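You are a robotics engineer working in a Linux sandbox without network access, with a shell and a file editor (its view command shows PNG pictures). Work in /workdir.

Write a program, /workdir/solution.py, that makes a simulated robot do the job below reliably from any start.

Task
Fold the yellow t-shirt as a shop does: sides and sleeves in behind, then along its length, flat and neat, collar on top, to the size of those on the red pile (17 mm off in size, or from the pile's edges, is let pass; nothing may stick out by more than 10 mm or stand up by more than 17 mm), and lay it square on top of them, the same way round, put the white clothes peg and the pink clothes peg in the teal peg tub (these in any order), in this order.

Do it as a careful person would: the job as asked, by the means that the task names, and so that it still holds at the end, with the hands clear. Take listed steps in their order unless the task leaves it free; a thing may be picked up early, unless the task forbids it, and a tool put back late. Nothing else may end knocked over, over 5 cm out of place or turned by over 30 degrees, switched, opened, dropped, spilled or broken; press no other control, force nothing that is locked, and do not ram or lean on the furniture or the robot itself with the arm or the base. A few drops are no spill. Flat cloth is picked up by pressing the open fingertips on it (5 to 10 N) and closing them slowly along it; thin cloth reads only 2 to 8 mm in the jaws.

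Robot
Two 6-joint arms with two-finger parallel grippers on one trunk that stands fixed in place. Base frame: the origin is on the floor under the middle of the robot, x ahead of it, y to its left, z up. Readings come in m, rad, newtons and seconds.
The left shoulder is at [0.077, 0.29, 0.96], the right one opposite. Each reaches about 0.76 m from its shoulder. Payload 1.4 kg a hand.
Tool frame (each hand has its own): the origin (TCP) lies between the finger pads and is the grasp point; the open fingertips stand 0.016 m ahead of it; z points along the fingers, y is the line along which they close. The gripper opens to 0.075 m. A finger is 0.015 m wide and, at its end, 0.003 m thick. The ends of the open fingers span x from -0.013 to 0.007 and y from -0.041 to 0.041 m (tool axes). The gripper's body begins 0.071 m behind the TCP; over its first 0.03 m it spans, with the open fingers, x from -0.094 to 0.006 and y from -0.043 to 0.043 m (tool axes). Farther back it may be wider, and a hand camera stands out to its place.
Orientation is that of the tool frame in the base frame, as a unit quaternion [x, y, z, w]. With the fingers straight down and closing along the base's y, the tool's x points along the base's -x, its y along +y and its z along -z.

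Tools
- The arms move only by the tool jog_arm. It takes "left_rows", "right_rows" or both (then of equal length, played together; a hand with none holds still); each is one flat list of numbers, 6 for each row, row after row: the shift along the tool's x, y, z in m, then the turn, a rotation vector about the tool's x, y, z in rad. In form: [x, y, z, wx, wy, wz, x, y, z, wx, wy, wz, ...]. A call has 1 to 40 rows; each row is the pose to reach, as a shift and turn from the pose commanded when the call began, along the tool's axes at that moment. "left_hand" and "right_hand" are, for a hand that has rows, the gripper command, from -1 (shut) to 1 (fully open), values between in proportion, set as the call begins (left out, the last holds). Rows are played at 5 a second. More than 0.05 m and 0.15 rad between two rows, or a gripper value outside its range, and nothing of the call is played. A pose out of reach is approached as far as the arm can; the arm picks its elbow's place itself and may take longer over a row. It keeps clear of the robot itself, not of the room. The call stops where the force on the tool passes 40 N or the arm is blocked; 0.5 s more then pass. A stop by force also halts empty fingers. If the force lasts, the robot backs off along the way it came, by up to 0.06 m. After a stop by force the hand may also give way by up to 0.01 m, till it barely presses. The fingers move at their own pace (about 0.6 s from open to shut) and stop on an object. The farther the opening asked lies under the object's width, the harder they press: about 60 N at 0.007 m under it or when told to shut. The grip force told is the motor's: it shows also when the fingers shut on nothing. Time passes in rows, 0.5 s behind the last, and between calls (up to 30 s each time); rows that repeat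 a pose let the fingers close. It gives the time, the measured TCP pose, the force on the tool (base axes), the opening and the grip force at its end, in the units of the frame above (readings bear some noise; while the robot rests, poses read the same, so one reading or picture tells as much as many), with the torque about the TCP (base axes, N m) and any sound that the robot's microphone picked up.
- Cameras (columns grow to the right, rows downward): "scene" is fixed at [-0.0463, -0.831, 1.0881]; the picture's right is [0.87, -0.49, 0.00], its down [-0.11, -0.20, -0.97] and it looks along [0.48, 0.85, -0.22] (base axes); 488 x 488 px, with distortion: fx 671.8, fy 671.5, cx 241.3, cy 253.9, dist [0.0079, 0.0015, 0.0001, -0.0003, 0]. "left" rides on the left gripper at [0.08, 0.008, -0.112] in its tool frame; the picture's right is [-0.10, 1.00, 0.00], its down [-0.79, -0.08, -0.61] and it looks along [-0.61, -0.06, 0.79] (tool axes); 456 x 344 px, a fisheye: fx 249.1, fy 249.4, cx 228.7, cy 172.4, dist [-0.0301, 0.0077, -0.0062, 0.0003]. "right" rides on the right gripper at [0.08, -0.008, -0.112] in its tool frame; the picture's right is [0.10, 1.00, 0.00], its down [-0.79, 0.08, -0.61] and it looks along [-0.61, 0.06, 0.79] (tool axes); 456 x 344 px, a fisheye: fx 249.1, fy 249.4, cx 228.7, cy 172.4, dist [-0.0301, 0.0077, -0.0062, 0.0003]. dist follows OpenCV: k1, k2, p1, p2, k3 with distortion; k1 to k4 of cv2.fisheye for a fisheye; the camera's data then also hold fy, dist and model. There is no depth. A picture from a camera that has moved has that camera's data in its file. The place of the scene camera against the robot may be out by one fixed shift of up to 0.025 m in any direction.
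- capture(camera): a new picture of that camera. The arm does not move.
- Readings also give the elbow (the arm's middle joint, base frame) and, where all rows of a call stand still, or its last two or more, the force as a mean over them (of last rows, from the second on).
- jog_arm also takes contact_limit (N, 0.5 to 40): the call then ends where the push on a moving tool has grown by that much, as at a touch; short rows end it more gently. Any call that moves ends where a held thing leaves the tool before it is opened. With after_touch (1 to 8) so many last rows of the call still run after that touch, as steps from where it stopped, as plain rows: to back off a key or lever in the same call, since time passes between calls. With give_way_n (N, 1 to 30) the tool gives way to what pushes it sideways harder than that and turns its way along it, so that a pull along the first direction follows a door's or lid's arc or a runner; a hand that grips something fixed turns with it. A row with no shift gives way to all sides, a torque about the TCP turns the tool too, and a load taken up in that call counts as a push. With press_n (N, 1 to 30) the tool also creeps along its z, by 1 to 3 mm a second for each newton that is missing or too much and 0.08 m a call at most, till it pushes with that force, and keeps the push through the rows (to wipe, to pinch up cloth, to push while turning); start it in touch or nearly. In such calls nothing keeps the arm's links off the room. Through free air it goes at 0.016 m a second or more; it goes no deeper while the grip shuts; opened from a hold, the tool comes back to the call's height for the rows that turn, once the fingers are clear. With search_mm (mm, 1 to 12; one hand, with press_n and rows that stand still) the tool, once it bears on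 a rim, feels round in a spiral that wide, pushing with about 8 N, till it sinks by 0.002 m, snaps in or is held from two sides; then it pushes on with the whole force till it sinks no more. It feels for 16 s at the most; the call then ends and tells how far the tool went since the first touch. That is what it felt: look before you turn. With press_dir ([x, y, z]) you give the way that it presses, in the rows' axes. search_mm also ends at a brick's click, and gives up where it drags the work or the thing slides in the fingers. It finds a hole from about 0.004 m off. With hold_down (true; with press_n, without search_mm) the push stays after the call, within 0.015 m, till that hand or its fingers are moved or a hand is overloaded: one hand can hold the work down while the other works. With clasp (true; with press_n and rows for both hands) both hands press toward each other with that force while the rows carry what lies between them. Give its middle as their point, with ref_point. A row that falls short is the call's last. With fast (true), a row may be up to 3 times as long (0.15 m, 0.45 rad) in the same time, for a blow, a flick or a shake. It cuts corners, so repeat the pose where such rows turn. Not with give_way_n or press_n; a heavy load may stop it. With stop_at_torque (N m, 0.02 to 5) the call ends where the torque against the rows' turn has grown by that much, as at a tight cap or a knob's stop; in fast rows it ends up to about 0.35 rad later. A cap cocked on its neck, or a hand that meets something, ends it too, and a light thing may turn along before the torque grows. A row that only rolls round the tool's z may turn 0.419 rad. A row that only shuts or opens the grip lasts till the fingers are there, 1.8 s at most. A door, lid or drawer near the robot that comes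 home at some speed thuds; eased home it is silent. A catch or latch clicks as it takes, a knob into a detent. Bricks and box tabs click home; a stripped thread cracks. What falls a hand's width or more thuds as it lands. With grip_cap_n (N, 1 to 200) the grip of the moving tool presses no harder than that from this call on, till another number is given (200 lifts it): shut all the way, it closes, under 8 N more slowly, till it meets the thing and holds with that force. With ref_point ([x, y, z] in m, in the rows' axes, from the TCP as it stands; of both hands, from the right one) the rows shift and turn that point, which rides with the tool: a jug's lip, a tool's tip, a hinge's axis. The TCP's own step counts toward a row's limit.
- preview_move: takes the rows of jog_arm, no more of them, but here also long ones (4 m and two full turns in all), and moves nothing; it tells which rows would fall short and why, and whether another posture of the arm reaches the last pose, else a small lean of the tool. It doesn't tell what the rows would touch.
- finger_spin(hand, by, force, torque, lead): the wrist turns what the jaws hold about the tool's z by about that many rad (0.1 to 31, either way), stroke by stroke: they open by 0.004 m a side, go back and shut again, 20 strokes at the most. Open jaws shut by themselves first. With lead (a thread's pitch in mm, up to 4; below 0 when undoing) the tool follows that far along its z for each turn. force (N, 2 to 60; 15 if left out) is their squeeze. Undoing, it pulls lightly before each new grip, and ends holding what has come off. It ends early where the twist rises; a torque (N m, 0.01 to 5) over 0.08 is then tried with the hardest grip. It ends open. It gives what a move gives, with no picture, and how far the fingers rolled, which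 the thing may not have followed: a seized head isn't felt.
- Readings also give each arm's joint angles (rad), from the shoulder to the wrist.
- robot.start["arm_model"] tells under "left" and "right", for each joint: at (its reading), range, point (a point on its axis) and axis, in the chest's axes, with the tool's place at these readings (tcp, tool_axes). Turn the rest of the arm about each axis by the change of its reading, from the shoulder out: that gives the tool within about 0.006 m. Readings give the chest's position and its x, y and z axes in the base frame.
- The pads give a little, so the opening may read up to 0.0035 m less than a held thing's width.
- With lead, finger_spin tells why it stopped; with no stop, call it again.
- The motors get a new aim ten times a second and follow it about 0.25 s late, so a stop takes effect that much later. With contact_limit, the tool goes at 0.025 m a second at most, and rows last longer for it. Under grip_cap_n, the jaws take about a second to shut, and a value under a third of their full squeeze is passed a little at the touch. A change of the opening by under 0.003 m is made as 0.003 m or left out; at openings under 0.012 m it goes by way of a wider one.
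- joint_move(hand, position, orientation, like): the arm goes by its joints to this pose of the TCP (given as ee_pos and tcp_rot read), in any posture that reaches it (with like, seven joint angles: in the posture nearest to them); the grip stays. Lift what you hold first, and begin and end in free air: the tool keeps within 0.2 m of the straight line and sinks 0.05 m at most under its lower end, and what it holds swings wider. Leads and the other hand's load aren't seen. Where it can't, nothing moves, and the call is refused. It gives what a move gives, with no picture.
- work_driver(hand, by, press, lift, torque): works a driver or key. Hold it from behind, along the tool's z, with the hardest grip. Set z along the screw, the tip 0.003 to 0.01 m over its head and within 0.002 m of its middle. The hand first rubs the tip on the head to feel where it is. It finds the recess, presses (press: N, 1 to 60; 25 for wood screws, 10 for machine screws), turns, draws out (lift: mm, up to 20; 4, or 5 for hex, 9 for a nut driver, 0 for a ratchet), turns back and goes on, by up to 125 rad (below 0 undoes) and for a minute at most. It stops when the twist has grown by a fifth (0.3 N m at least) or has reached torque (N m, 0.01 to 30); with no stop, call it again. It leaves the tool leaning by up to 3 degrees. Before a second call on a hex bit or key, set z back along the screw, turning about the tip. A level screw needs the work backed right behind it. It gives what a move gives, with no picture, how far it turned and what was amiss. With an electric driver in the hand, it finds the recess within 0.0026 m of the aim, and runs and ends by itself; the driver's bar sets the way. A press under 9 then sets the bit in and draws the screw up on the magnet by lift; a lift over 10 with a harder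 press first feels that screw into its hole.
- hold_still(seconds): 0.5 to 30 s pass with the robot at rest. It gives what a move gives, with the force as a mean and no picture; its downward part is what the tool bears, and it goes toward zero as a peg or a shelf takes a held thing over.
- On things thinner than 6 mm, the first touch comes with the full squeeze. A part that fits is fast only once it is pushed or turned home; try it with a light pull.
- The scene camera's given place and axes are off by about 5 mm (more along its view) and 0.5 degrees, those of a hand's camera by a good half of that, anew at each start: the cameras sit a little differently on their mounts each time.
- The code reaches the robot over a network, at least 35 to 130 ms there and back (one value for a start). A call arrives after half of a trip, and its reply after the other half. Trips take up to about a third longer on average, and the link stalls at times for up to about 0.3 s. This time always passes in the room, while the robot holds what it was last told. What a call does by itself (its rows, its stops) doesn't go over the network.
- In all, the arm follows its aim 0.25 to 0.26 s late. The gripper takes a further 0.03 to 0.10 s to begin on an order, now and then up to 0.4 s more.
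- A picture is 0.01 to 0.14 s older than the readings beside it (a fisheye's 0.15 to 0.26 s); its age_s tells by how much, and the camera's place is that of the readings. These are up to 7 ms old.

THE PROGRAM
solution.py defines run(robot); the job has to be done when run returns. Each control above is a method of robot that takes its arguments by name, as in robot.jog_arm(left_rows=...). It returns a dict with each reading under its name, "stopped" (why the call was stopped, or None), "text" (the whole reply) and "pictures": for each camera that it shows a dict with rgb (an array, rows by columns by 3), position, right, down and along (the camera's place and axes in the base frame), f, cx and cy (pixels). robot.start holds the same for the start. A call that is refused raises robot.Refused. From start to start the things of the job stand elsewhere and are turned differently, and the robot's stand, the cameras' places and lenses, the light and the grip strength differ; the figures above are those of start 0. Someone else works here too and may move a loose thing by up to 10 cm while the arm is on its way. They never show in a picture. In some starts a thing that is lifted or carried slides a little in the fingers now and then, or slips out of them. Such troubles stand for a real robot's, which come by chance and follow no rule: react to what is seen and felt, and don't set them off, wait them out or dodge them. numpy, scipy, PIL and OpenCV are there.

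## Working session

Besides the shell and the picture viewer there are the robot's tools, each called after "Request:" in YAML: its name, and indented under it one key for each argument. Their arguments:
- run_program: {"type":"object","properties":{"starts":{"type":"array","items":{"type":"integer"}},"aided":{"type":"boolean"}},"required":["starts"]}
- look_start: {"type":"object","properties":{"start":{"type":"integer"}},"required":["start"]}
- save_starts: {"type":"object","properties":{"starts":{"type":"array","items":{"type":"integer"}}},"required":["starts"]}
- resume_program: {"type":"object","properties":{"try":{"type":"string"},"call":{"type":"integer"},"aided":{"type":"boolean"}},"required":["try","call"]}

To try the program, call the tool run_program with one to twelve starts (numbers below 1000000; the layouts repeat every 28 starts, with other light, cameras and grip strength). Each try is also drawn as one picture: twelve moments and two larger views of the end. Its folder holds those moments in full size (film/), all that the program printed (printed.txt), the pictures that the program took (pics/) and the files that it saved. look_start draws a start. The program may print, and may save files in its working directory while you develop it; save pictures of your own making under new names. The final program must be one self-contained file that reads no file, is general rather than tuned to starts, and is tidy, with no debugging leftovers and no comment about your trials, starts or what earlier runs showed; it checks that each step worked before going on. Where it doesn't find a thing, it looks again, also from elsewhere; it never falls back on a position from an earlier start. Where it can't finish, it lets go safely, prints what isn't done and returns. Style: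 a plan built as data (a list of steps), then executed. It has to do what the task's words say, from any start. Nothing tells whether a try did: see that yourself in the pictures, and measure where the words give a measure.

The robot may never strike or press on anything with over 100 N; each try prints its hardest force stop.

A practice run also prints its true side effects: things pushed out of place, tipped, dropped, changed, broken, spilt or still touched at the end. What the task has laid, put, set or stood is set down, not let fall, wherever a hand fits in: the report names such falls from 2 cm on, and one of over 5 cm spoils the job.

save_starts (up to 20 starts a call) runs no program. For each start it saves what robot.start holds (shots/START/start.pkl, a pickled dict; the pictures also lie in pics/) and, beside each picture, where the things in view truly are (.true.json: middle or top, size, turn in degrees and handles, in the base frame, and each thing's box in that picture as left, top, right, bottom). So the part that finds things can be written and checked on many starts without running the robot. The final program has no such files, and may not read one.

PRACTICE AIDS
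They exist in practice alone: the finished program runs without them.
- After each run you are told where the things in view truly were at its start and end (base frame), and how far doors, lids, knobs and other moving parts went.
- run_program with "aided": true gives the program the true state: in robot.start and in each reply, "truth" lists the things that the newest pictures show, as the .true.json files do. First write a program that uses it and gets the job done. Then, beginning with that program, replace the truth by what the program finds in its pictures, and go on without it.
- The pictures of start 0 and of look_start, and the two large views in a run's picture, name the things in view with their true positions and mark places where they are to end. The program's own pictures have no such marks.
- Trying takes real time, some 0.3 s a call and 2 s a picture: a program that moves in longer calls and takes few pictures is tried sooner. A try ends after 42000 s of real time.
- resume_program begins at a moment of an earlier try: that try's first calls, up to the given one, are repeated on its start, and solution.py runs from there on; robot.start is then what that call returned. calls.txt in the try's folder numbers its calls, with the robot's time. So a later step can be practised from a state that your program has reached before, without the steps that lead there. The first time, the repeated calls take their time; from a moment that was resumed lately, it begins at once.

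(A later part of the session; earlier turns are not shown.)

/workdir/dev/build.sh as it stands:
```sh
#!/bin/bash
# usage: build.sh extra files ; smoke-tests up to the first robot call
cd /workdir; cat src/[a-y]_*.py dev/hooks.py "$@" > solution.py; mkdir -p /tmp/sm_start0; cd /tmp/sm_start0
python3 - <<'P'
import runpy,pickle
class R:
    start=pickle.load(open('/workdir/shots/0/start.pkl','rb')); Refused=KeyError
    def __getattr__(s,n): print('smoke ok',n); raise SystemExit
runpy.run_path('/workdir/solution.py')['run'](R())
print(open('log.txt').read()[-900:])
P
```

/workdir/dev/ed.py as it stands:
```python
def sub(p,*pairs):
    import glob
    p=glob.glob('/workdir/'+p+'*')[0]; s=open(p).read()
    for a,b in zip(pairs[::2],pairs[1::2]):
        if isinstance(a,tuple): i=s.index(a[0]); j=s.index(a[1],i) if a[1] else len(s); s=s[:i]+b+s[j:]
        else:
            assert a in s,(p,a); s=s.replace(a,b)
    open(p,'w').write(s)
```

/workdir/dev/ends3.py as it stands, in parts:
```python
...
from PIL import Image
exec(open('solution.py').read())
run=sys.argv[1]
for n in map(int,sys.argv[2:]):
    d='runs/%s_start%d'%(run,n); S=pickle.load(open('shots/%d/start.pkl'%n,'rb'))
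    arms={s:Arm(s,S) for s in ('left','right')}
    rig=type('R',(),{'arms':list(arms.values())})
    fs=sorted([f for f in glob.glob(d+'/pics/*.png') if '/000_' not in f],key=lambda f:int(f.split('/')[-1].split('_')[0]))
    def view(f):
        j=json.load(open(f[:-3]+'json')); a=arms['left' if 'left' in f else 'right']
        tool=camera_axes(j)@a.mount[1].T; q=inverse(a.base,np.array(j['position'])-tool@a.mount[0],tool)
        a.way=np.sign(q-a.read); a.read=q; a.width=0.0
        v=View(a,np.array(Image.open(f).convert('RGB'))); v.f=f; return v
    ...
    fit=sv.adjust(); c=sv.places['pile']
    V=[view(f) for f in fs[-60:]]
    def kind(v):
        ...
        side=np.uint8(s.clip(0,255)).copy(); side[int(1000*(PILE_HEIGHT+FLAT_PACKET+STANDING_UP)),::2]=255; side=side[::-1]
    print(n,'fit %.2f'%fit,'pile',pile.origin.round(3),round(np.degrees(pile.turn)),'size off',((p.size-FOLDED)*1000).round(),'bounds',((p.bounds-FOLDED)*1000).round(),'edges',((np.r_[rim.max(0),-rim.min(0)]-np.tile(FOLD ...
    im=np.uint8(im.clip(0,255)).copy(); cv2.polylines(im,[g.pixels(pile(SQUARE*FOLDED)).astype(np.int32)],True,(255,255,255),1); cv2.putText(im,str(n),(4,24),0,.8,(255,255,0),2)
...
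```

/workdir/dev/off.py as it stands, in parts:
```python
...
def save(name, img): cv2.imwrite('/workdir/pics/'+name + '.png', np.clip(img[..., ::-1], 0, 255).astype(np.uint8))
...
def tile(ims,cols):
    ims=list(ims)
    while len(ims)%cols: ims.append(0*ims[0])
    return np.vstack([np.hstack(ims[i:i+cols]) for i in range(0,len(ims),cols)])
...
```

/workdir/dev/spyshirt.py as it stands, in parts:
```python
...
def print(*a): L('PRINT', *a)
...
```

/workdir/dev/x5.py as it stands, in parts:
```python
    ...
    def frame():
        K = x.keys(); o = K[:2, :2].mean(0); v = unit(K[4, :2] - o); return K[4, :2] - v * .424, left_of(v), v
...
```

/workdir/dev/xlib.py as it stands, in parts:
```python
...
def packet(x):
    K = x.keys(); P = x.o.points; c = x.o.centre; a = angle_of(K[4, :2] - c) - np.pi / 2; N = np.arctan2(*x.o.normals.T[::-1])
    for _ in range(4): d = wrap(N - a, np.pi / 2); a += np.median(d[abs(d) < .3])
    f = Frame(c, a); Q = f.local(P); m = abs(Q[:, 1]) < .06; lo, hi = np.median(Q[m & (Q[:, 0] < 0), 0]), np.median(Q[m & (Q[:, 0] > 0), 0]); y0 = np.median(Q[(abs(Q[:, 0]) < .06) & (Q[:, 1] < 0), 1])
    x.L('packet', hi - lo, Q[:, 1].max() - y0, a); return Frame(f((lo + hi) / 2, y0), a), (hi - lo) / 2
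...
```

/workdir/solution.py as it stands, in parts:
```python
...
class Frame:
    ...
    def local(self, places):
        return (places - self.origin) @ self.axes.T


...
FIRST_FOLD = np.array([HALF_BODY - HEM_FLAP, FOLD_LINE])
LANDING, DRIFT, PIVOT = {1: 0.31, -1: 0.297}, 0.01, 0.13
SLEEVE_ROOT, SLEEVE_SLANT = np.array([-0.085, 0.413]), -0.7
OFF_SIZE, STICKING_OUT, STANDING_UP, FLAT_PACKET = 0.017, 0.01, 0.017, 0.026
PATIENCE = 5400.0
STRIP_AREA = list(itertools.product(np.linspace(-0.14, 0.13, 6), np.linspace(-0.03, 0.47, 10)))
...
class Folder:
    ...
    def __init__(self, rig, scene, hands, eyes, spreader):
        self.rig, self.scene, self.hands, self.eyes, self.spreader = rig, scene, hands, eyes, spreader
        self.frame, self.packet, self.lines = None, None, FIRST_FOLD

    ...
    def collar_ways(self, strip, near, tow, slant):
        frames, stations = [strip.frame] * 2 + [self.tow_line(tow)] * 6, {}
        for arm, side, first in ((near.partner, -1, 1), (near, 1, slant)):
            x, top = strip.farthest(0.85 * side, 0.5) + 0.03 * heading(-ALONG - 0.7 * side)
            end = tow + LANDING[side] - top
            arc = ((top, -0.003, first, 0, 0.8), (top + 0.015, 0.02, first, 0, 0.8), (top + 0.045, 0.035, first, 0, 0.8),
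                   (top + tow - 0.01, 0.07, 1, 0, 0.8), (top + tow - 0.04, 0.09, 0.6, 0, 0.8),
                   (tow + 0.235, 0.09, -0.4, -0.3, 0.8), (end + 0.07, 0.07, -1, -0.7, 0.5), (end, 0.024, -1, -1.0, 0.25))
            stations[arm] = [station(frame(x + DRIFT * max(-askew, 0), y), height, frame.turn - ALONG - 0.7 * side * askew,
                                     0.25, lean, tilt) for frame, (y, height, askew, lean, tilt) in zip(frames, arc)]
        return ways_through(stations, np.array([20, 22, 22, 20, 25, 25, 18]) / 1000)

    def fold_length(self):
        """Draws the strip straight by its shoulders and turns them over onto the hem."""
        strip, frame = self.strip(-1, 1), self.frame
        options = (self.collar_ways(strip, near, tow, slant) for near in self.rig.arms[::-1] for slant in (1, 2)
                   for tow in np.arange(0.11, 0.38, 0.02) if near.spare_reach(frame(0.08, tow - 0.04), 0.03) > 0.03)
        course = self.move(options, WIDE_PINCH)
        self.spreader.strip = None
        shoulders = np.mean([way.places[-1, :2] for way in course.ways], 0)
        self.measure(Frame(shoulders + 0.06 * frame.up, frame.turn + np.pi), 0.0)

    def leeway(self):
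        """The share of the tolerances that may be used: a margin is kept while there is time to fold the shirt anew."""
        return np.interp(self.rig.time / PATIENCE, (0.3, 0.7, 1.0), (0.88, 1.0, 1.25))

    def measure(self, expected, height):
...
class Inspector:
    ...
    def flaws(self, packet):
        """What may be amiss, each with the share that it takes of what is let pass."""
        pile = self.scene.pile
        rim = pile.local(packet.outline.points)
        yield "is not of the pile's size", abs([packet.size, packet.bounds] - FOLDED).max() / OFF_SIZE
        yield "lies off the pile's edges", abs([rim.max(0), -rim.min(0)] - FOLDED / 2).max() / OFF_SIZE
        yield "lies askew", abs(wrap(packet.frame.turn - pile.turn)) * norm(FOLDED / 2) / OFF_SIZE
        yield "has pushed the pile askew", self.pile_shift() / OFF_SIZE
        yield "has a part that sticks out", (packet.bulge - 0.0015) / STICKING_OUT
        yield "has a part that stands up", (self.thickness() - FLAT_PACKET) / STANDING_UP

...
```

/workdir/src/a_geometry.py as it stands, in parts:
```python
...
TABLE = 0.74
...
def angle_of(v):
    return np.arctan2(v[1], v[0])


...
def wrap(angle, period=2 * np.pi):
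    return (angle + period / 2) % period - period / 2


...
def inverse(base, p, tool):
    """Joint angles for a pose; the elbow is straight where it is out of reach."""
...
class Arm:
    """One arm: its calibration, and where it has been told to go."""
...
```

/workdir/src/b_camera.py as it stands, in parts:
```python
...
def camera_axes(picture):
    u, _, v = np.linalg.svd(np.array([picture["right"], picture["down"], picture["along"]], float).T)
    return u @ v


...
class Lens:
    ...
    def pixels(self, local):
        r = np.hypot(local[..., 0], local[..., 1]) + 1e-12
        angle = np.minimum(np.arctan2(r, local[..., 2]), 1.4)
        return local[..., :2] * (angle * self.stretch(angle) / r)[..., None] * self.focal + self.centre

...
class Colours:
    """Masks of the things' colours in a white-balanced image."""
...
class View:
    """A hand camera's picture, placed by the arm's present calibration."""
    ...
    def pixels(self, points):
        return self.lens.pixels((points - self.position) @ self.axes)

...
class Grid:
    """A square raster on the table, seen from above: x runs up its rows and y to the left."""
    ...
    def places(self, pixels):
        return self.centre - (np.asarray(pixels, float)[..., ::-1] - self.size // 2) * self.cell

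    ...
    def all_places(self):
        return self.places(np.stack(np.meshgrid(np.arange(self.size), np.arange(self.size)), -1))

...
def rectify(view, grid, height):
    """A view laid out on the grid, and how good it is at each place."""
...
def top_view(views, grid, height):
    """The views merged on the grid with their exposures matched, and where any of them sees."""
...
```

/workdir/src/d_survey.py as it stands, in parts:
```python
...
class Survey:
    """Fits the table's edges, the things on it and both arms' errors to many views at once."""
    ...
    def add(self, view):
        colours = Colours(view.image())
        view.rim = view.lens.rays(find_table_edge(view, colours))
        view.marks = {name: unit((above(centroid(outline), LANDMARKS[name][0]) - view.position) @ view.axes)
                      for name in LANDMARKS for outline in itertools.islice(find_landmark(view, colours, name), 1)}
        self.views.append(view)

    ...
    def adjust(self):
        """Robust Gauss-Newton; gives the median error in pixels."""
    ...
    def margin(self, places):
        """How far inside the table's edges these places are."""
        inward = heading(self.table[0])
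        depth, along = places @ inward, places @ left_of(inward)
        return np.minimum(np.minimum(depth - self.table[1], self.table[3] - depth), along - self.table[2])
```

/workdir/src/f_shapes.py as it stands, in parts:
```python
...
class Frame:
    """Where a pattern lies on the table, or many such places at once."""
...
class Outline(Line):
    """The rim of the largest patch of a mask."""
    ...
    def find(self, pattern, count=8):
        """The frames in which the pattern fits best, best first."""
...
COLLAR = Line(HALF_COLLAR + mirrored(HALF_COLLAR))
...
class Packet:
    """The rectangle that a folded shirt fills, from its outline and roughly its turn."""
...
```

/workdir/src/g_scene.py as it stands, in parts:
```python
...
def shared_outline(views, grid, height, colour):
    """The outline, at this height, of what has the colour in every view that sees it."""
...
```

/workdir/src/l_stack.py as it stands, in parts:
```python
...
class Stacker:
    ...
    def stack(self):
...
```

View /workdir/pics/tmp.png

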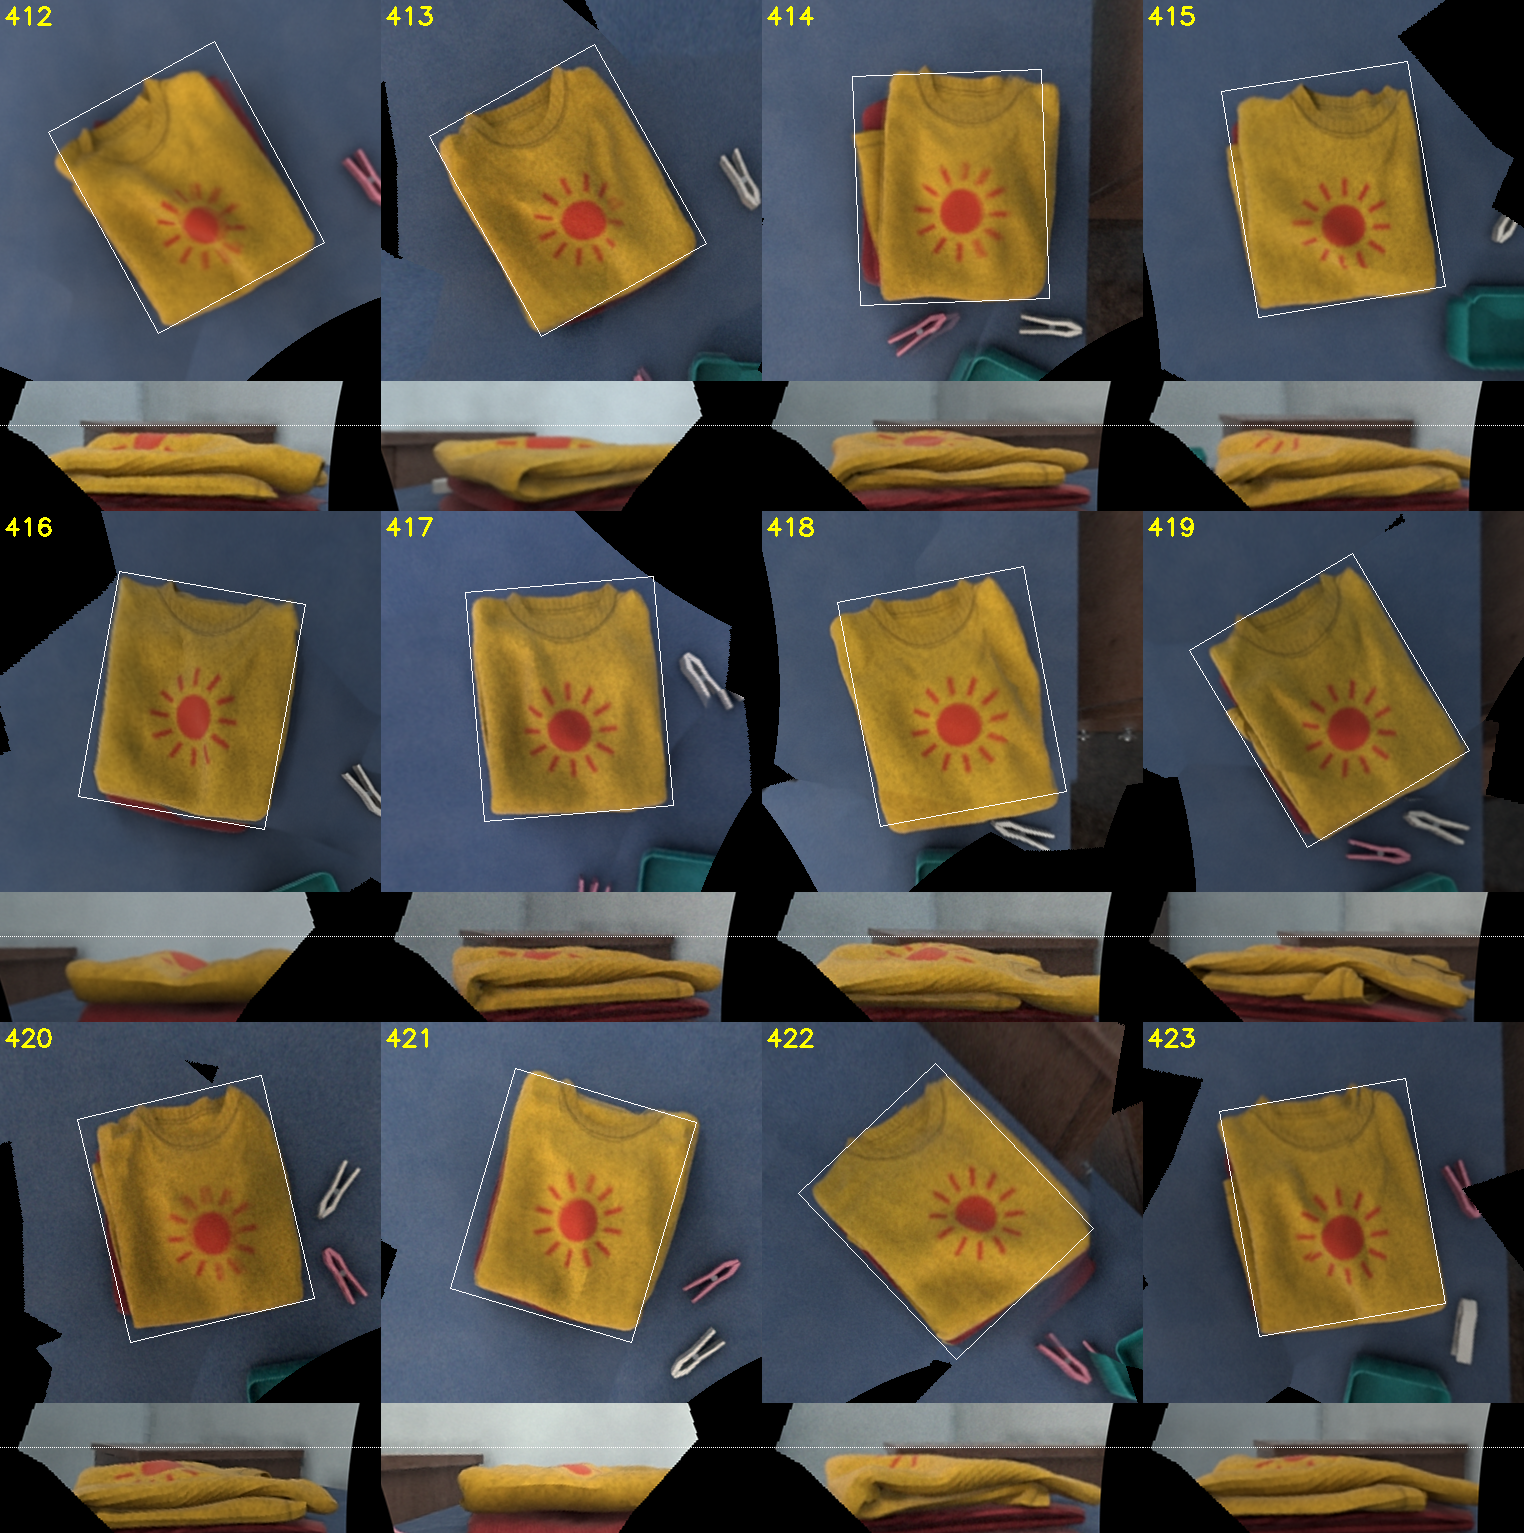

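```bash
cd /workdir && grep -n "^class Packet" -A32 src/f_shapes.py; grep -n "^class Outline" -A22 src/f_shapes.py; ls runs/06[0-9]_start*/looks.pkl | wc -l; sed -n 1,30p dev/chain.py | cut -c1-220
```

```text
111:class Packet:
112-    """The rectangle that a folded shirt fills, from its outline and roughly its turn."""
113-
114-    def __init__(self, outline, turn):
115-        for _ in range(4):
116-            askew = wrap(angle_of(outline.normals.T) - turn, np.pi / 2)
117-            straight = (abs(askew) < 0.25) & (Frame(outline.centre, turn).local(outline.points)[:, 1] < 0.07)
118-            turn += askew[straight].sum() / (straight.sum() + 1)
119-        frame = Frame(outline.centre, turn)
120-        x, y = frame.local(outline.points).T
121-        left, right = (np.median(x[(abs(y) < 0.06) & (side * x > 0)]) for side in (-1, 1))
122-        fold, top = np.median(y[(abs(x) < 0.05) & (y < 0)]), (y[x < 0].max() + y[x > 0].max()) / 2
123-        self.frame = Frame(frame((left + right) / 2, (fold + top) / 2), turn)
124-        self.size, self.outline = np.array([right - left, top - fold]), outline
125-        self.bounds, self.bulge = np.ptp([x, y], axis=1), max(left - x.min(), x.max() - right, fold - y.min())
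126-
127-
40:class Outline(Line):
41-    """The rim of the largest patch of a mask."""
42-
43-    def __init__(self, mask, grid):
44-        contours = cv2.findContours(mask.astype(np.uint8), cv2.RETR_EXTERNAL, cv2.CHAIN_APPROX_NONE)[0]
45-        contour = max(contours, key=cv2.contourArea)
46-        self.grid, self.area = grid, cv2.contourArea(contour) * grid.cell**2
47-        self.mask = cv2.drawContours(np.zeros(mask.shape, np.uint8), [contour], 0, 1, -1)
48-        rim = ndimage.gaussian_filter1d(grid.places(contour[:, 0]), 0.002 / grid.cell, axis=0, mode="wrap")
49-        super().__init__(np.r_[rim, rim[:1]], 0.002)
50-        self.normals = unit(ndimage.gaussian_filter1d(self.normals, 1.5, axis=0, mode="wrap"))
51-        self.points += self.normals * grid.cell / 2
52-        self.centre = centroid(self.points)
53-        self.tree = cKDTree(np.c_[self.points, 0.008 * self.normals])
54-
55-    def misses(self, pattern, frame):
56-        """For each point of the placed pattern, how far off the rim is in place and direction, and its index."""
57-        return self.tree.query(np.c_[frame(pattern.points), 0.008 * pattern.normals @ frame.axes])
58-
59-    def agreement(self, pattern, frame, tolerance=0.005):
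60-        return np.exp(-0.5 * (self.misses(pattern, frame)[0] / tolerance)**2).mean()
61-
62-    def refine(self, pattern, frame, reach=0.015, tolerance=0.004):
32
# chain.py RUN: compact story of each start
import sys,glob,re
AB={'the_shirt':'','end':'e','ends':'E','hem':'h','side':'s','middle':'m','retake':'r','first_side':'F','second_sleeve':'2','second_side':'1','its_length':'L','the_pile':''}
for r in sorted(glob.glob('/workdir/runs/%s_*'%sys.argv[1])):
    o=''
    for l in open(r+'/log.txt'):
        if m:=re.search(r'\] look (\d+) (\S+)',l): o+=AB.get(m[2],m[2])
        elif m:=re.search(r'share (\S+)',l): o+=' <%s> '%m[1]
        elif m:=re.search(r'PRINT (.*)',l): o+='(%s) '%' '.join(m[1].split()[-2:])
        elif 'pinch False' in l: o+='x'
        elif 'MOVED' in l: o+='[MOVED]'
        elif 'CLING' in l: o+='[CLING]'
        elif '!!' in l: o+='!'
        elif 'CRASH' in l: o+=l
    print(r.split('start')[1],o,l.split()[0])
```

Request:
save_starts:
  starts: [400,401,402,403,404,405,406,408,409,411]

```text
shots/400: start.pkl, pics/000_scene.true.json, pics/000_right.true.json, pics/000_left.true.json
shots/401: start.pkl, pics/000_scene.true.json, pics/000_right.true.json, pics/000_left.true.json
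shots/402: start.pkl, pics/000_scene.true.json, pics/000_right.true.json, pics/000_left.true.json
shots/403: start.pkl, pics/000_scene.true.json, pics/000_right.true.json, pics/000_left.true.json
shots/404: start.pkl, pics/000_scene.true.json, pics/000_right.true.json, pics/000_left.true.json
shots/405: start.pkl, pics/000_scene.true.json, pics/000_right.true.json, pics/000_left.true.json
shots/406: start.pkl, pics/000_scene.true.json, pics/000_right.true.json, pics/000_left.true.json
shots/408: start.pkl, pics/000_scene.true.json, pics/000_right.true.json, pics/000_left.true.json
shots/409: start.pkl, pics/000_scene.true.json, pics/000_right.true.json, pics/000_left.true.json
shots/411: start.pkl, pics/000_scene.true.json, pics/000_right.true.json, pics/000_left.true.json
```

```bash
cd /workdir && python3 - <<'EOF'
exec(open('dev/ed.py').read())
sub('src/f','''x.max() - right, fold - y.min())
''','''x.max() - right, fold - y.min())

    def ledge(self):
        """How far one layer juts out beyond another: the deepest notch in either side."""
        rim = np.float32(self.frame.local(self.outline.points))
        hull, sides = cv2.convexHull(rim), rim[(abs(rim[:, 0]) > 0.05) & (abs(rim[:, 1]) < 0.08)]
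        return max(cv2.pointPolygonTest(hull, point, True) for point in sides.tolist())
''')
sub('src/l','(packet.bulge - 0.0015) / STICKING_OUT','(max(packet.bulge, packet.ledge()) - 0.0015) / STICKING_OUT')
EOF
cat src/[a-y]_*.py > /tmp/cand.py; sed -i "s#exec(open('solution.py').read())#exec(open('/tmp/cand.py').read())#; s#'thick %.0f'#'ledge %.1f'%(p.ledge()*1000),'thick %.0f'#; s#fs\[-60:\]#fs[-110:]#" dev/ends3.py
export OMP_NUM_THREADS=1 OPENBLAS_NUM_THREADS=1; (python3 dev/ends3.py 073 412 413 414 415 416 417 > /tmp/a.txt 2>&1 &  python3 dev/ends3.py 073 418 419 420 421 422 423 > /tmp/b.txt 2>&1; wait); cat /tmp/a.txt /tmp/b.txt | sed 's/ fit.*bulge/ bulge/' | cut -c1-200
```

```text
412 bulge 6 ledge 4.0 thick 38 3
413 bulge 3 ledge 2.9 thick 34 3
414 bulge 9 ledge 19.0 thick 38 3
415 bulge 4 ledge 7.0 thick 40 2
416 bulge 3 ledge 1.6 thick 31 2
417 bulge 3 ledge 2.4 thick 36 2
418 bulge 7 ledge 5.3 thick 38 2
419 bulge 5 ledge 11.4 thick 36 2
420 bulge 6 ledge 7.0 thick 33 2
421 bulge 7 ledge 4.5 thick 27 3
422 bulge 8 ledge 6.6 thick 40 3
423 bulge 4 ledge 11.2 thick 38 2
```

```bash
cd /workdir && grep -n "ledge" src/*.py | cut -c1-170 && cat > dev/hauls.py <<'EOF'
# offline: every haul of a clean run, the packet on the table and on the pile
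import sys, glob, json, pickle
from PIL import Image
exec(open('/tmp/cand.py').read())
for arg in sys.argv[1:]:
    run,n=arg.split(':'); n=int(n)
    d='runs/%s_start%d'%(run,n); S=pickle.load(open('shots/%d/start.pkl'%n,'rb'))
    arms={s:Arm(s,S) for s in ('left','right')}
    rig=type('R',(),{'arms':list(arms.values())})
    num=lambda f:int(f.split('/')[-1].split('_')[0])
    fs=sorted([f for f in glob.glob(d+'/pics/*.png') if '/000_' not in f],key=num)
    def view(f):
        j=json.load(open(f[:-3]+'json')); a=arms['left' if 'left' in f else 'right']
        tool=camera_axes(j)@a.mount[1].T; q=inverse(a.base,np.array(j['position'])-tool@a.mount[0],tool)
        a.way=np.sign(q-a.read); a.read=q; a.width=0.0
        v=View(a,np.array(Image.open(f).convert('RGB'))); v.n=num(f); return v
    sv=Survey(rig)
    for f in fs[:40]: sv.add(view(f))
    sv.adjust(); c=sv.places['pile']; V=[view(f) for f in fs[44:]]
    def kind(v):
        im,q=rectify(v,Grid(c,.06,.004),0.045)
        return 'r' if (q>0).all() and Colours(im).things['pile'].mean()>.95 else '-'
    K=''.join(map(kind,V))+'-'; out=[]
    for i in range(3,len(V)-7):
        if K[i:i+4]!='rrr-': continue
        try:
            o=shared_outline(V[i:i+3],Grid(c,.2,.001),.025,lambda col:col.things['pile']); col=o.find(COLLAR)[0]; pile=Frame(Packet(o,col.turn).frame.origin,col.turn)
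            a=i-1
            while V[a].n-V[a-1].n<=3: a-=1
            b=i+5
            while b+1<len(V) and V[b+1].n-V[b].n<=3 and V[b+1].position[2]-TABLE>.14: b+=1
            g=Grid((.5,.2),.45,.004); im,seen=top_view(V[a:i],g,.015); c0=Outline(Colours(im).shirt&seen&(sv.margin(g.all_places())>-.02),g).centre
            rec={'id':'%d/%d'%(n,V[i].n),'arm':'l' if V[i+3].arm.side=='right' else 'r','pile':(pile.origin,pile.turn)}
            for key,views,cc,h in (('T',V[a:i],c0,.015),('P',V[i+5:b+1],c,.057)):
                g=Grid(cc,.2,.001); im,seen=top_view(views,g,h); C=Colours(im)
                ol=Outline(ndimage.binary_opening((C.shirt|C.print)&seen,iterations=2),g)
                t=pile.turn if key=='P' else angle_of(ol.centre-g.all_places()[C.print&(ol.mask>0)].mean(0))-np.pi/2
                if key=='T': t+=wrap(np.angle(np.exp(4j*angle_of(ol.normals.T)).sum())/4-t,np.pi/2)
                p=Packet(ol,t)
                X,Y=np.meshgrid(np.arange(-.125,.125,.00125),np.arange(.14,-.14,-.00125))
                pic=cv2.remap(im,g.pixels(p.frame(np.stack([X,Y],-1).reshape(-1,2)).reshape(X.shape+(2,))).astype(np.float32),None,cv2.INTER_LINEAR)
                rec[key]=dict(rim=p.frame.local(ol.points),size=p.size,bounds=p.bounds,bulge=p.bulge,ledge=p.ledge(),prim=pile.local(ol.points),skew=wrap(p.frame.turn-pile.turn),pic=np.uint8(pic.clip(0,255)))
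            out.append(rec)
        except Exception as e: print(n,V[i].n,repr(e)[:60])
    pickle.dump(out,open('/tmp/hauls%d.pkl'%n,'wb')); print(n,len(out),end='; ',flush=True)
EOF
cat src/[a-y]_*.py > /tmp/cand.py
export OMP_NUM_THREADS=1 OPENBLAS_NUM_THREADS=1; time (python3 dev/hauls.py 073:{412..423} > /tmp/a.txt 2>&1 &  python3 dev/hauls.py 070:{400,401,402,403,404,405,406,408,409,411} > /tmp/b.txt 2>&1; wait); cat /tmp/a.txt /tmp/b.txt | cut -c1-300 | tail -12
cat > dev/hauls2.py <<'EOF'
import glob,pickle,numpy as np,cv2
from PIL import Image
F=np.array([.189,.229])
H=[r for f in sorted(glob.glob('/tmp/hauls4*.pkl')) for r in pickle.load(open(f,'rb'))]
def ledges(P):
    rim=np.float32(P['rim']); hull=cv2.convexHull(rim)
    return [round(1000*max(cv2.pointPolygonTest(hull,p,True) for p in rim[(s*rim[:,0]>.05)&(abs(rim[:,1])<.08)].tolist())) for s in (-1,1)]
def share(P):
    r=P['prim']; return max(abs(np.r_[P['size']-F,P['bounds']-F]).max()/.017,abs(np.r_[r.max(0),-r.min(0)]-np.tile(F/2,2)).max()/.017,abs(P['skew'])*.1485/.017,(P['bulge']-.0015)/.01)
if __name__=='__main__':
    for r in H: print(r['id'],r['arm'],*ledges(r['T']),'>',*ledges(r['P']),'s%.2f'%share(r['P']),end=' | ')
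    L=np.array([ledges(r['T'])+ledges(r['P']) for r in H]); print('\n',len(H),np.median(L,0),L.mean(0).round(1),(L>9).mean(0).round(2))
EOF
python3 dev/hauls2.py
```

```text
src/f_shapes.py:127:    def ledge(self):
src/l_stack.py:206:        yield "has a part that sticks out", (max(packet.bulge, packet.ledge()) - 0.0015) / STICKING_OUT
  ret = um.true_divide(
numpy/_core/fromnumeric.py:3860: RuntimeWarning: Mean of empty slice.
  return _methods._mean(a, axis=axis, dtype=dtype,
numpy/_core/_methods.py:144: RuntimeWarning: invalid value encountered in scalar divide
  ret = ret.dtype.type(ret / rcount)
408 178 ValueError('max() iterable argument is empty')
408 252 ValueError('zero-size array to reduction operation maximum w
408 326 ValueError('zero-size array to reduction operation maximum w
408 1631 ValueError('zero-size array to reduction operation maximum w
408 2163 ValueError('zero-size array to reduction operation maximum w
408 3550 ValueError('zero-size array to reduction operation maximum w
408 15; 409 2; 411 2; 
400/332 r 18 4 > 18 1 s0.97 | 400/802 r 7 3 > 5 2 s0.55 | 401/318 r 6 3 > 5 5 s0.95 | 402/523 r 6 3 > 7 3 s0.99 | 402/817 r 2 2 > 4 2 s0.91 | 402/979 r 9 3 > 3 1 s1.13 | 402/1140 r 11 2 > 2 1 s0.58 | 403/328 r 3 0 > 8 1 s1.03 | 403/722 r 4 2 > 3 1 s1.13 | 403/932 r 2 2 > 2 2 s0.64 | 404/329 r 9 2 > 10 11 s1.15 | 404/606 r 5 9 > 4 7 s1.75 | 404/836 r 3 2 > 2 9 s0.59 | 405/285 r 5 1 > 2 3 s0.71 | 406/395 r 3 2 > 4 2 s1.17 | 406/683 r 5 7 > 7 5 s1.40 | 406/953 r 3 1 > 4 3 s0.33 | 408/428 l 6 7 > 12 2 s1.75 | 408/602 l 6 2 > 12 5 s2.36 | 408/809 l 3 1 > 5 1 s1.49 | 408/1049 l 3 1 > 9 4 s1.67 | 408/1253 l 2 1 > 5 4 s1.61 | 408/1474 l 1 0 > 10 2 s1.94 | 408/1746 l 5 1 > 5 1 s1.66 | 408/1917 l 4 9 > 3 1 s1.56 | 408/2361 l 3 2 > 6 1 s1.45 | 
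real	0m32.488s
user	0m55.972s
sys	0m1.359s
Traceback (most recent call last):
  File "/workdir/dev/hauls2.py", line 11, in <module>
    for r in H: print(r['id'],r['arm'],*ledges(r['T']),'>',*ledges(r['P']),'s%.2f'%share(r['P']),end=' | ')
                                                            ~~~~~~^^^^^^^^
  File "/workdir/dev/hauls2.py", line 7, in ledges
    return [round(1000*max(cv2.pointPolygonTest(hull,p,True) for p in rim[(s*rim[:,0]>.05)&(abs(rim[:,1])<.08)].tolist())) for s in (-1,1)]
                       ~~~^^^^^^^^^^^^^^^^^^^^^^^^^^^^^^^^^^^^^^^^^^^^^^^^^^^^^^^^^^^^^^^^^^^^^^^^^^^^^^^^^^^^^^^^^^^^^^^
ValueError: max() iterable argument is empty
```

```bash
cd /workdir && sed -i "s#for r in pickle.load(open(f,'rb'))\]#for r in pickle.load(open(f,'rb')) if max(abs(r[k]['size']-F).max() for k in 'TP')<.05]#" dev/hauls2.py && cat >> dev/hauls2.py <<'EOF'
    T=[]
    for r in H:
        if max(ledges(r['P']))>=8 and not r['id'].startswith('408'):
            im=np.hstack([r['T']['pic'],r['P']['pic']]).copy(); cv2.putText(im,'%s %s>%s'%(r['id'],ledges(r['T']),ledges(r['P'])),(2,13),0,.5,(255,255,255),1); T.append(im)
    while len(T)%4: T.append(T[0]*0)
    Image.fromarray(np.vstack([np.hstack(T[i:i+4]) for i in range(0,len(T),4)])).save('pics/tmp.png')
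EOF
python3 dev/hauls2.py | cut -c850-
```

```text
1 s2.10 | 408/3568 l 3 1 > 5 2 s0.91 | 409/301 r 1 3 > 4 3 s1.04 | 409/538 r 4 3 > 5 0 s0.76 | 411/516 r 6 3 > 5 1 s1.68 | 411/681 r 4 3 > 2 1 s0.74 | 412/395 r 7 1 > 4 1 s0.86 | 413/316 r 4 1 > 4 1 s0.88 | 413/491 r 2 2 > 3 1 s0.30 | 414/330 r 5 7 > 3 6 s1.09 | 414/497 r 23 5 > 23 2 s1.56 | 414/734 r 11 2 > 14 4 s0.84 | 414/1096 r 19 5 > 14 2 s1.17 | 414/1253 r 13 1 > 19 1 s0.97 | 415/295 r 8 1 > 3 1 s1.27 | 415/462 r 1 2 > 7 2 s0.99 | 416/390 r 2 1 > 1 2 s0.53 | 417/315 r 2 2 > 2 1 s0.69 | 418/422 r 4 1 > 3 1 s1.00 | 418/587 r 14 1 > 3 1 s0.82 | 418/753 r 5 3 > 4 5 s0.86 | 419/358 r 3 2 > 7 2 s1.04 | 419/661 r 12 2 > 11 3 s0.64 | 420/450 r 15 12 > 10 13 s1.25 | 420/1559 r 7 1 > 7 1 s0.46 | 421/324 r 2 2 > 4 2 s0.67 | 422/564 l 12 3 > 11 4 s1.13 | 422/724 l 6 2 > 7 1 s0.69 | 423/305 r 2 5 > 2 4 s0.70 | 423/484 r 25 3 > 23 1 s1.15 | 423/649 r 4 3 > 7 4 s1.15 | 423/813 r 15 2 > 11 1 s0.88 | 
```

View /workdir/pics/tmp.png

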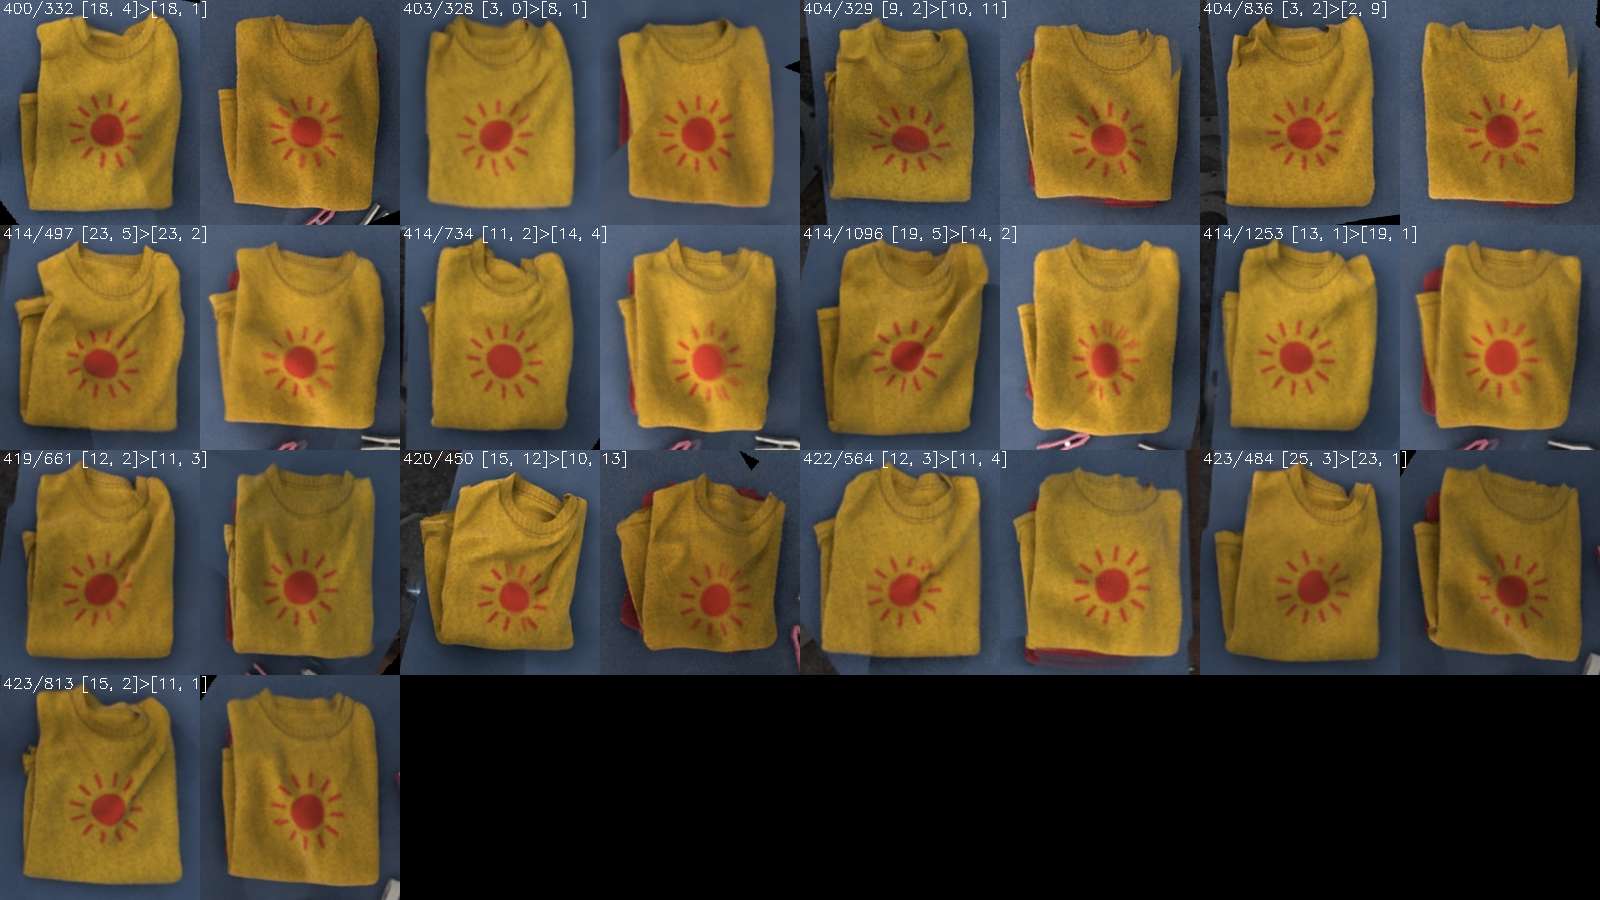

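```bash
cd /workdir && cat > /tmp/t.py <<'EOF'
__name__='x'; exec(open('dev/hauls2.py').read())
def geo(P):
    x,y=P['rim'].T
    right=np.polyfit(*[v[(x>.05)&(y>-.09)&(y<.08)] for v in (y,x)],1)[0]
    fold=np.polyfit(*[v[(abs(x)<.065)&(y<0)] for v in (x,y)],1)[0]
    e=lambda s,a,b:np.median(x[(s*x>.05)&(y>a)&(y<b)])
    mid=((e(1,.065,.085)+e(-1,.065,.085))-(e(1,-.095,-.075)+e(-1,-.095,-.075)))/2/.16
    return np.degrees(mid+fold),np.degrees(right+fold)
A=np.array([(*ledges(r['T']),*geo(r['T']),*ledges(r['P']),*geo(r['P']),share(r['P']),np.degrees(r['P']['skew']),r['P']['bulge']*1000,(r['P']['bounds'][0]-.189)*1000,(r['P']['size'][0]-.189)*1000) for r in H if not r['id'].startswith('408')])
np.set_printoptions(suppress=True,linewidth=200)
print('T: L R lean rlean | P: L R lean rlean share skew bulge bounds size',len(A))
for lo,hi in ((0,3),(3,5),(5,9),(9,30)): m=(A[:,0]>=lo)&(A[:,0]<hi); print('ledge',lo,hi,m.sum(),A[m].mean(0).round(2))
o=np.argsort(A[:,2])
for m in np.array_split(o,4): print('lean',len(m),A[m].mean(0).round(2))
EOF
python3 /tmp/t.py; grep -n "DRIFT\|collar_ways\|fold_length" dev/spy*.py dev/dry.py | cut -c1-140
```

```text
T: L R lean rlean | P: L R lean rlean share skew bulge bounds size 47
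ledge 0 3 9 [ 1.78  2.33 -1.29 -2.97  3.22  2.11 -5.13 -4.76  0.72  1.09  4.99 -1.38 -6.74]
ledge 3 5 11 [ 3.55  1.82 -0.13  0.18  4.45  2.27 -5.83 -3.74  0.89  2.12  8.45  5.56 -4.1 ]
ledge 5 9 13 [ 6.    3.38 -0.56 -0.96  4.85  3.15 -6.05 -5.11  1.02  2.57  6.17  4.84 -4.17]
ledge 9 30 14 [14.71  3.36  2.61  1.02 12.29  3.29 -2.46 -2.    1.02  2.36  7.16 11.    1.04]
lean 12 [ 4.5   3.   -3.34 -4.43  4.58  3.42 -7.22 -6.65  0.94  1.95  6.94  7.01 -2.06]
lean 12 [ 4.92  1.83 -0.9  -2.32  5.33  2.33 -4.77 -4.39  0.72  0.6   5.69  2.24 -4.74]
lean 12 [ 6.42  3.42  1.5   1.74  7.25  3.83 -3.62 -1.4   0.98  2.14  7.92  6.   -4.53]
lean 11 [13.55  3.    4.46  3.37  9.73  1.45 -3.28 -2.63  1.11  3.95  6.51  7.5  -0.85]
```

```bash
cd /workdir && cat > /tmp/t.py <<'EOF'
__name__='x'; exec(open('dev/hauls2.py').read())
np.set_printoptions(suppress=True,linewidth=200)
R=[r['P'] for r in H if r['arm']=='r']
E=np.array([np.r_[(np.r_[P['prim'].max(0),-P['prim'].min(0)]-np.tile(F/2,2))*1000,(P['size']-F)*1000,(P['bounds']-F)*1000,np.degrees(P['skew']),P['bulge']*1000] for P in R])
print(len(R),'edges4 size2 bounds2 skew bulge'); print(E.mean(0).round(1)); print(E.std(0).round(1)); print((abs(E)>[15]*8+[5.8,10.3]).mean(0).round(2))
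for t in (0,-.02,-.035,-.05):
    row=[]
    for dx,dy in ((0,0),(.003,0),(-.003,0),(0,.003),(0,-.003)):
        M=np.array([[np.cos(t),np.sin(t)],[-np.sin(t),np.cos(t)]])
        s=np.array([share(dict(P,prim=P['prim']@M+(dx,dy),skew=P['skew']+t)) for P in R]); row.append('%.2f/%.2f'%(s.mean(),(s<.88).mean()))
    print(t,row)
print([(r['id'],round(np.degrees(r['P']['skew']),1)) for r in H if r['arm']=='l' and not r['id'].startswith('408')])
EOF
python3 /tmp/t.py
```

```text
45 edges4 size2 bounds2 skew bulge
[ 2.4  1.5  7.2  4.  -3.4 -0.   5.2  5.4  2.3  6.7]
[6.  5.7 8.  6.6 7.6 9.4 9.2 8.9 2.9 2.6]
[0.04 0.   0.2  0.02 0.02 0.11 0.16 0.13 0.18 0.11]
0 ['0.93/0.44', '0.93/0.44', '0.96/0.42', '0.94/0.44', '0.94/0.42']
-0.02 ['0.92/0.47', '0.91/0.47', '0.94/0.44', '0.92/0.49', '0.93/0.44']
-0.035 ['0.92/0.49', '0.91/0.49', '0.94/0.49', '0.92/0.51', '0.93/0.47']
-0.05 ['0.92/0.47', '0.92/0.47', '0.94/0.47', '0.93/0.51', '0.94/0.47']
[('422/564', np.float64(-0.4)), ('422/724', np.float64(-4.5))]
```

```bash
cd /workdir && python3 - <<'EOF'
exec(open('dev/ed.py').read())
sub('src/f','''    def ledge(self):
        """How far one layer juts out beyond another: the deepest notch in either side."""
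        rim = np.float32(self.frame.local(self.outline.points))
        hull, sides = cv2.convexHull(rim), rim[(abs(rim[:, 0]) > 0.05) & (abs(rim[:, 1]) < 0.08)]
        return max(cv2.pointPolygonTest(hull, point, True) for point in sides.tolist())
''','''    def ledge(self, side):
        """How far one layer juts out beyond another at this side: the depth of the notch there."""
        rim = np.float32(self.frame.local(self.outline.points))
        hull, edge = cv2.convexHull(rim), rim[(side * rim[:, 0] > 0.05) & (abs(rim[:, 1]) < 0.08)]
        return max(cv2.pointPolygonTest(hull, point, True) for point in edge.tolist())
''')
sub('src/l','(max(packet.bulge, packet.ledge()) - 0.0015) / STICKING_OUT','''(packet.bulge - 0.0015) / STICKING_OUT
        yield "has a layer that juts out", max(packet.ledge(-1), packet.ledge(1)) / STICKING_OUT''')
sub('src/k','0.297}, 0.01, 0.13','0.297}, 0.014, 0.13','PATIENCE = 5400.0','PATIENCE = 3600.0','(0.3, 0.7, 1.0), (0.88','(0.45, 0.92, 1.0), (0.88',
'self.frame, self.packet, self.lines = None, None, FIRST_FOLD','self.frame, self.packet, self.lines, self.drift = None, None, FIRST_FOLD, DRIFT',
'frame(x + DRIFT * max','frame(x + self.drift * max',
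'''"""Draws the strip straight by its shoulders and turns them over onto the hem."""''','''"""Draws the strip straight by its shoulders and turns them over onto the hem; a miss shifts the next fold's aim."""''',
'''        self.measure(Frame(shoulders + 0.06 * frame.up, frame.turn + np.pi), 0.0)
''','''        packet = self.measure(Frame(shoulders + 0.06 * frame.up, frame.turn + np.pi), 0.0)
        self.drift = np.clip(self.drift + 0.3 * (packet.ledge(-1) - packet.ledge(1)), DRIFT - 0.004, DRIFT + 0.006)
''')
EOF
bash dev/build.sh dev/spyon.py dev/spyshirt.py; timeout 200 python3 dev/dry.py 143 3 | tail -4 | cut -c1-200; cat src/[a-y]_*.py > solution.py; awk 'length>130' solution.py | wc -l; diff runs/073_start412/solution.py solution.py | cut -c1-170
cat > /tmp/t.py <<'EOF'
exec(open('dev/off.py').read())
for n in (414,416,419):
    P=pickle.load(open('/tmp/hauls%d.pkl'%n,'rb'))[-1]['P']; g=Grid((.5,0),.45,.0015); f=Frame((.55,-.1),-1.3)
    m=cv2.fillPoly(np.zeros((g.size,g.size),np.uint8),[np.int32(np.round(g.pixels(f(P['rim']))))],1)
    p=Packet(Outline(m,g),-1.3); print(n,round(p.ledge(-1)*1000,1),round(p.ledge(1)*1000,1))
EOF
python3 /tmp/t.py
```

```text
smoke ok joint_move
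[20|0|c2] STEP put the white peg in the tub
[20|0|c2] STEP put the pink peg in the tub
[20|0|c2] PRINT Done.

0
1085a1086,1091
>     def ledge(self, side):
>         """How far one layer juts out beyond another at this side: the depth of the notch there."""
>         rim = np.float32(self.frame.local(self.outline.points))
>         hull, edge = cv2.convexHull(rim), rim[(side * rim[:, 0] > 0.05) & (abs(rim[:, 1]) < 0.08)]
>         return max(cv2.pointPolygonTest(hull, point, True) for point in edge.tolist())
> 
1716c1722
< LANDING, DRIFT, PIVOT = {1: 0.31, -1: 0.297}, 0.01, 0.13
---
> LANDING, DRIFT, PIVOT = {1: 0.31, -1: 0.297}, 0.014, 0.13
1719c1725
< PATIENCE = 5400.0
---
> PATIENCE = 3600.0
1750c1756
<         self.frame, self.packet, self.lines = None, None, FIRST_FOLD
---
>         self.frame, self.packet, self.lines, self.drift = None, None, FIRST_FOLD, DRIFT
1834c1840
<             stations[arm] = [station(frame(x + DRIFT * max(-askew, 0), y), height, frame.turn - ALONG - 0.7 * side * askew,
---
>             stations[arm] = [station(frame(x + self.drift * max(-askew, 0), y), height, frame.turn - ALONG - 0.7 * side * askew,
1839c1845
<         """Draws the strip straight by its shoulders and turns them over onto the hem."""
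---
>         """Draws the strip straight by its shoulders and turns them over onto the hem; a miss shifts the next fold's aim."""
1846c1852,1853
<         self.measure(Frame(shoulders + 0.06 * frame.up, frame.turn + np.pi), 0.0)
---
>         packet = self.measure(Frame(shoulders + 0.06 * frame.up, frame.turn + np.pi), 0.0)
>         self.drift = np.clip(self.drift + 0.3 * (packet.ledge(-1) - packet.ledge(1)), DRIFT - 0.004, DRIFT + 0.006)
1850c1857
<         return np.interp(self.rig.time / PATIENCE, (0.3, 0.7, 1.0), (0.88, 1.0, 1.25))
---
>         return np.interp(self.rig.time / PATIENCE, (0.45, 0.92, 1.0), (0.88, 1.0, 1.25))
2068a2076
>         yield "has a layer that juts out", max(packet.ledge(-1), packet.ledge(1)) / STICKING_OUT
414 17.6 1.5
416 1.4 1.1
419 10.4 3.3
```

```bash
cd /workdir && cat src/[a-y]_*.py | cmp - solution.py && echo clean && rm -rf old/src074 && cp -r src old/src074 && python3 -c "import runpy; print('run' in runpy.run_path('solution.py'))" && ls -d runs/074* 2>/dev/null | wc -l
```

```text
clean
True
0
```

Request:
save_starts:
  starts: [424,425,426,427,428,429,430,431,432,433,434,436]

```text
shots/424: start.pkl, pics/000_scene.true.json, pics/000_right.true.json, pics/000_left.true.json
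shots/425: start.pkl, pics/000_scene.true.json, pics/000_right.true.json, pics/000_left.true.json
shots/426: start.pkl, pics/000_scene.true.json, pics/000_right.true.json, pics/000_left.true.json
shots/427: start.pkl, pics/000_scene.true.json, pics/000_right.true.json, pics/000_left.true.json
shots/428: start.pkl, pics/000_scene.true.json, pics/000_right.true.json, pics/000_left.true.json
shots/429: start.pkl, pics/000_scene.true.json, pics/000_right.true.json, pics/000_left.true.json
shots/430: start.pkl, pics/000_scene.true.json, pics/000_right.true.json, pics/000_left.true.json
shots/431: start.pkl, pics/000_scene.true.json, pics/000_right.true.json, pics/000_left.true.json
shots/432: start.pkl, pics/000_scene.true.json, pics/000_right.true.json, pics/000_left.true.json
shots/433: start.pkl, pics/000_scene.true.json, pics/000_right.true.json, pics/000_left.true.json
shots/434: start.pkl, pics/000_scene.true.json, pics/000_right.true.json, pics/000_left.true.json
shots/436: start.pkl, pics/000_scene.true.json, pics/000_right.true.json, pics/000_left.true.json
```

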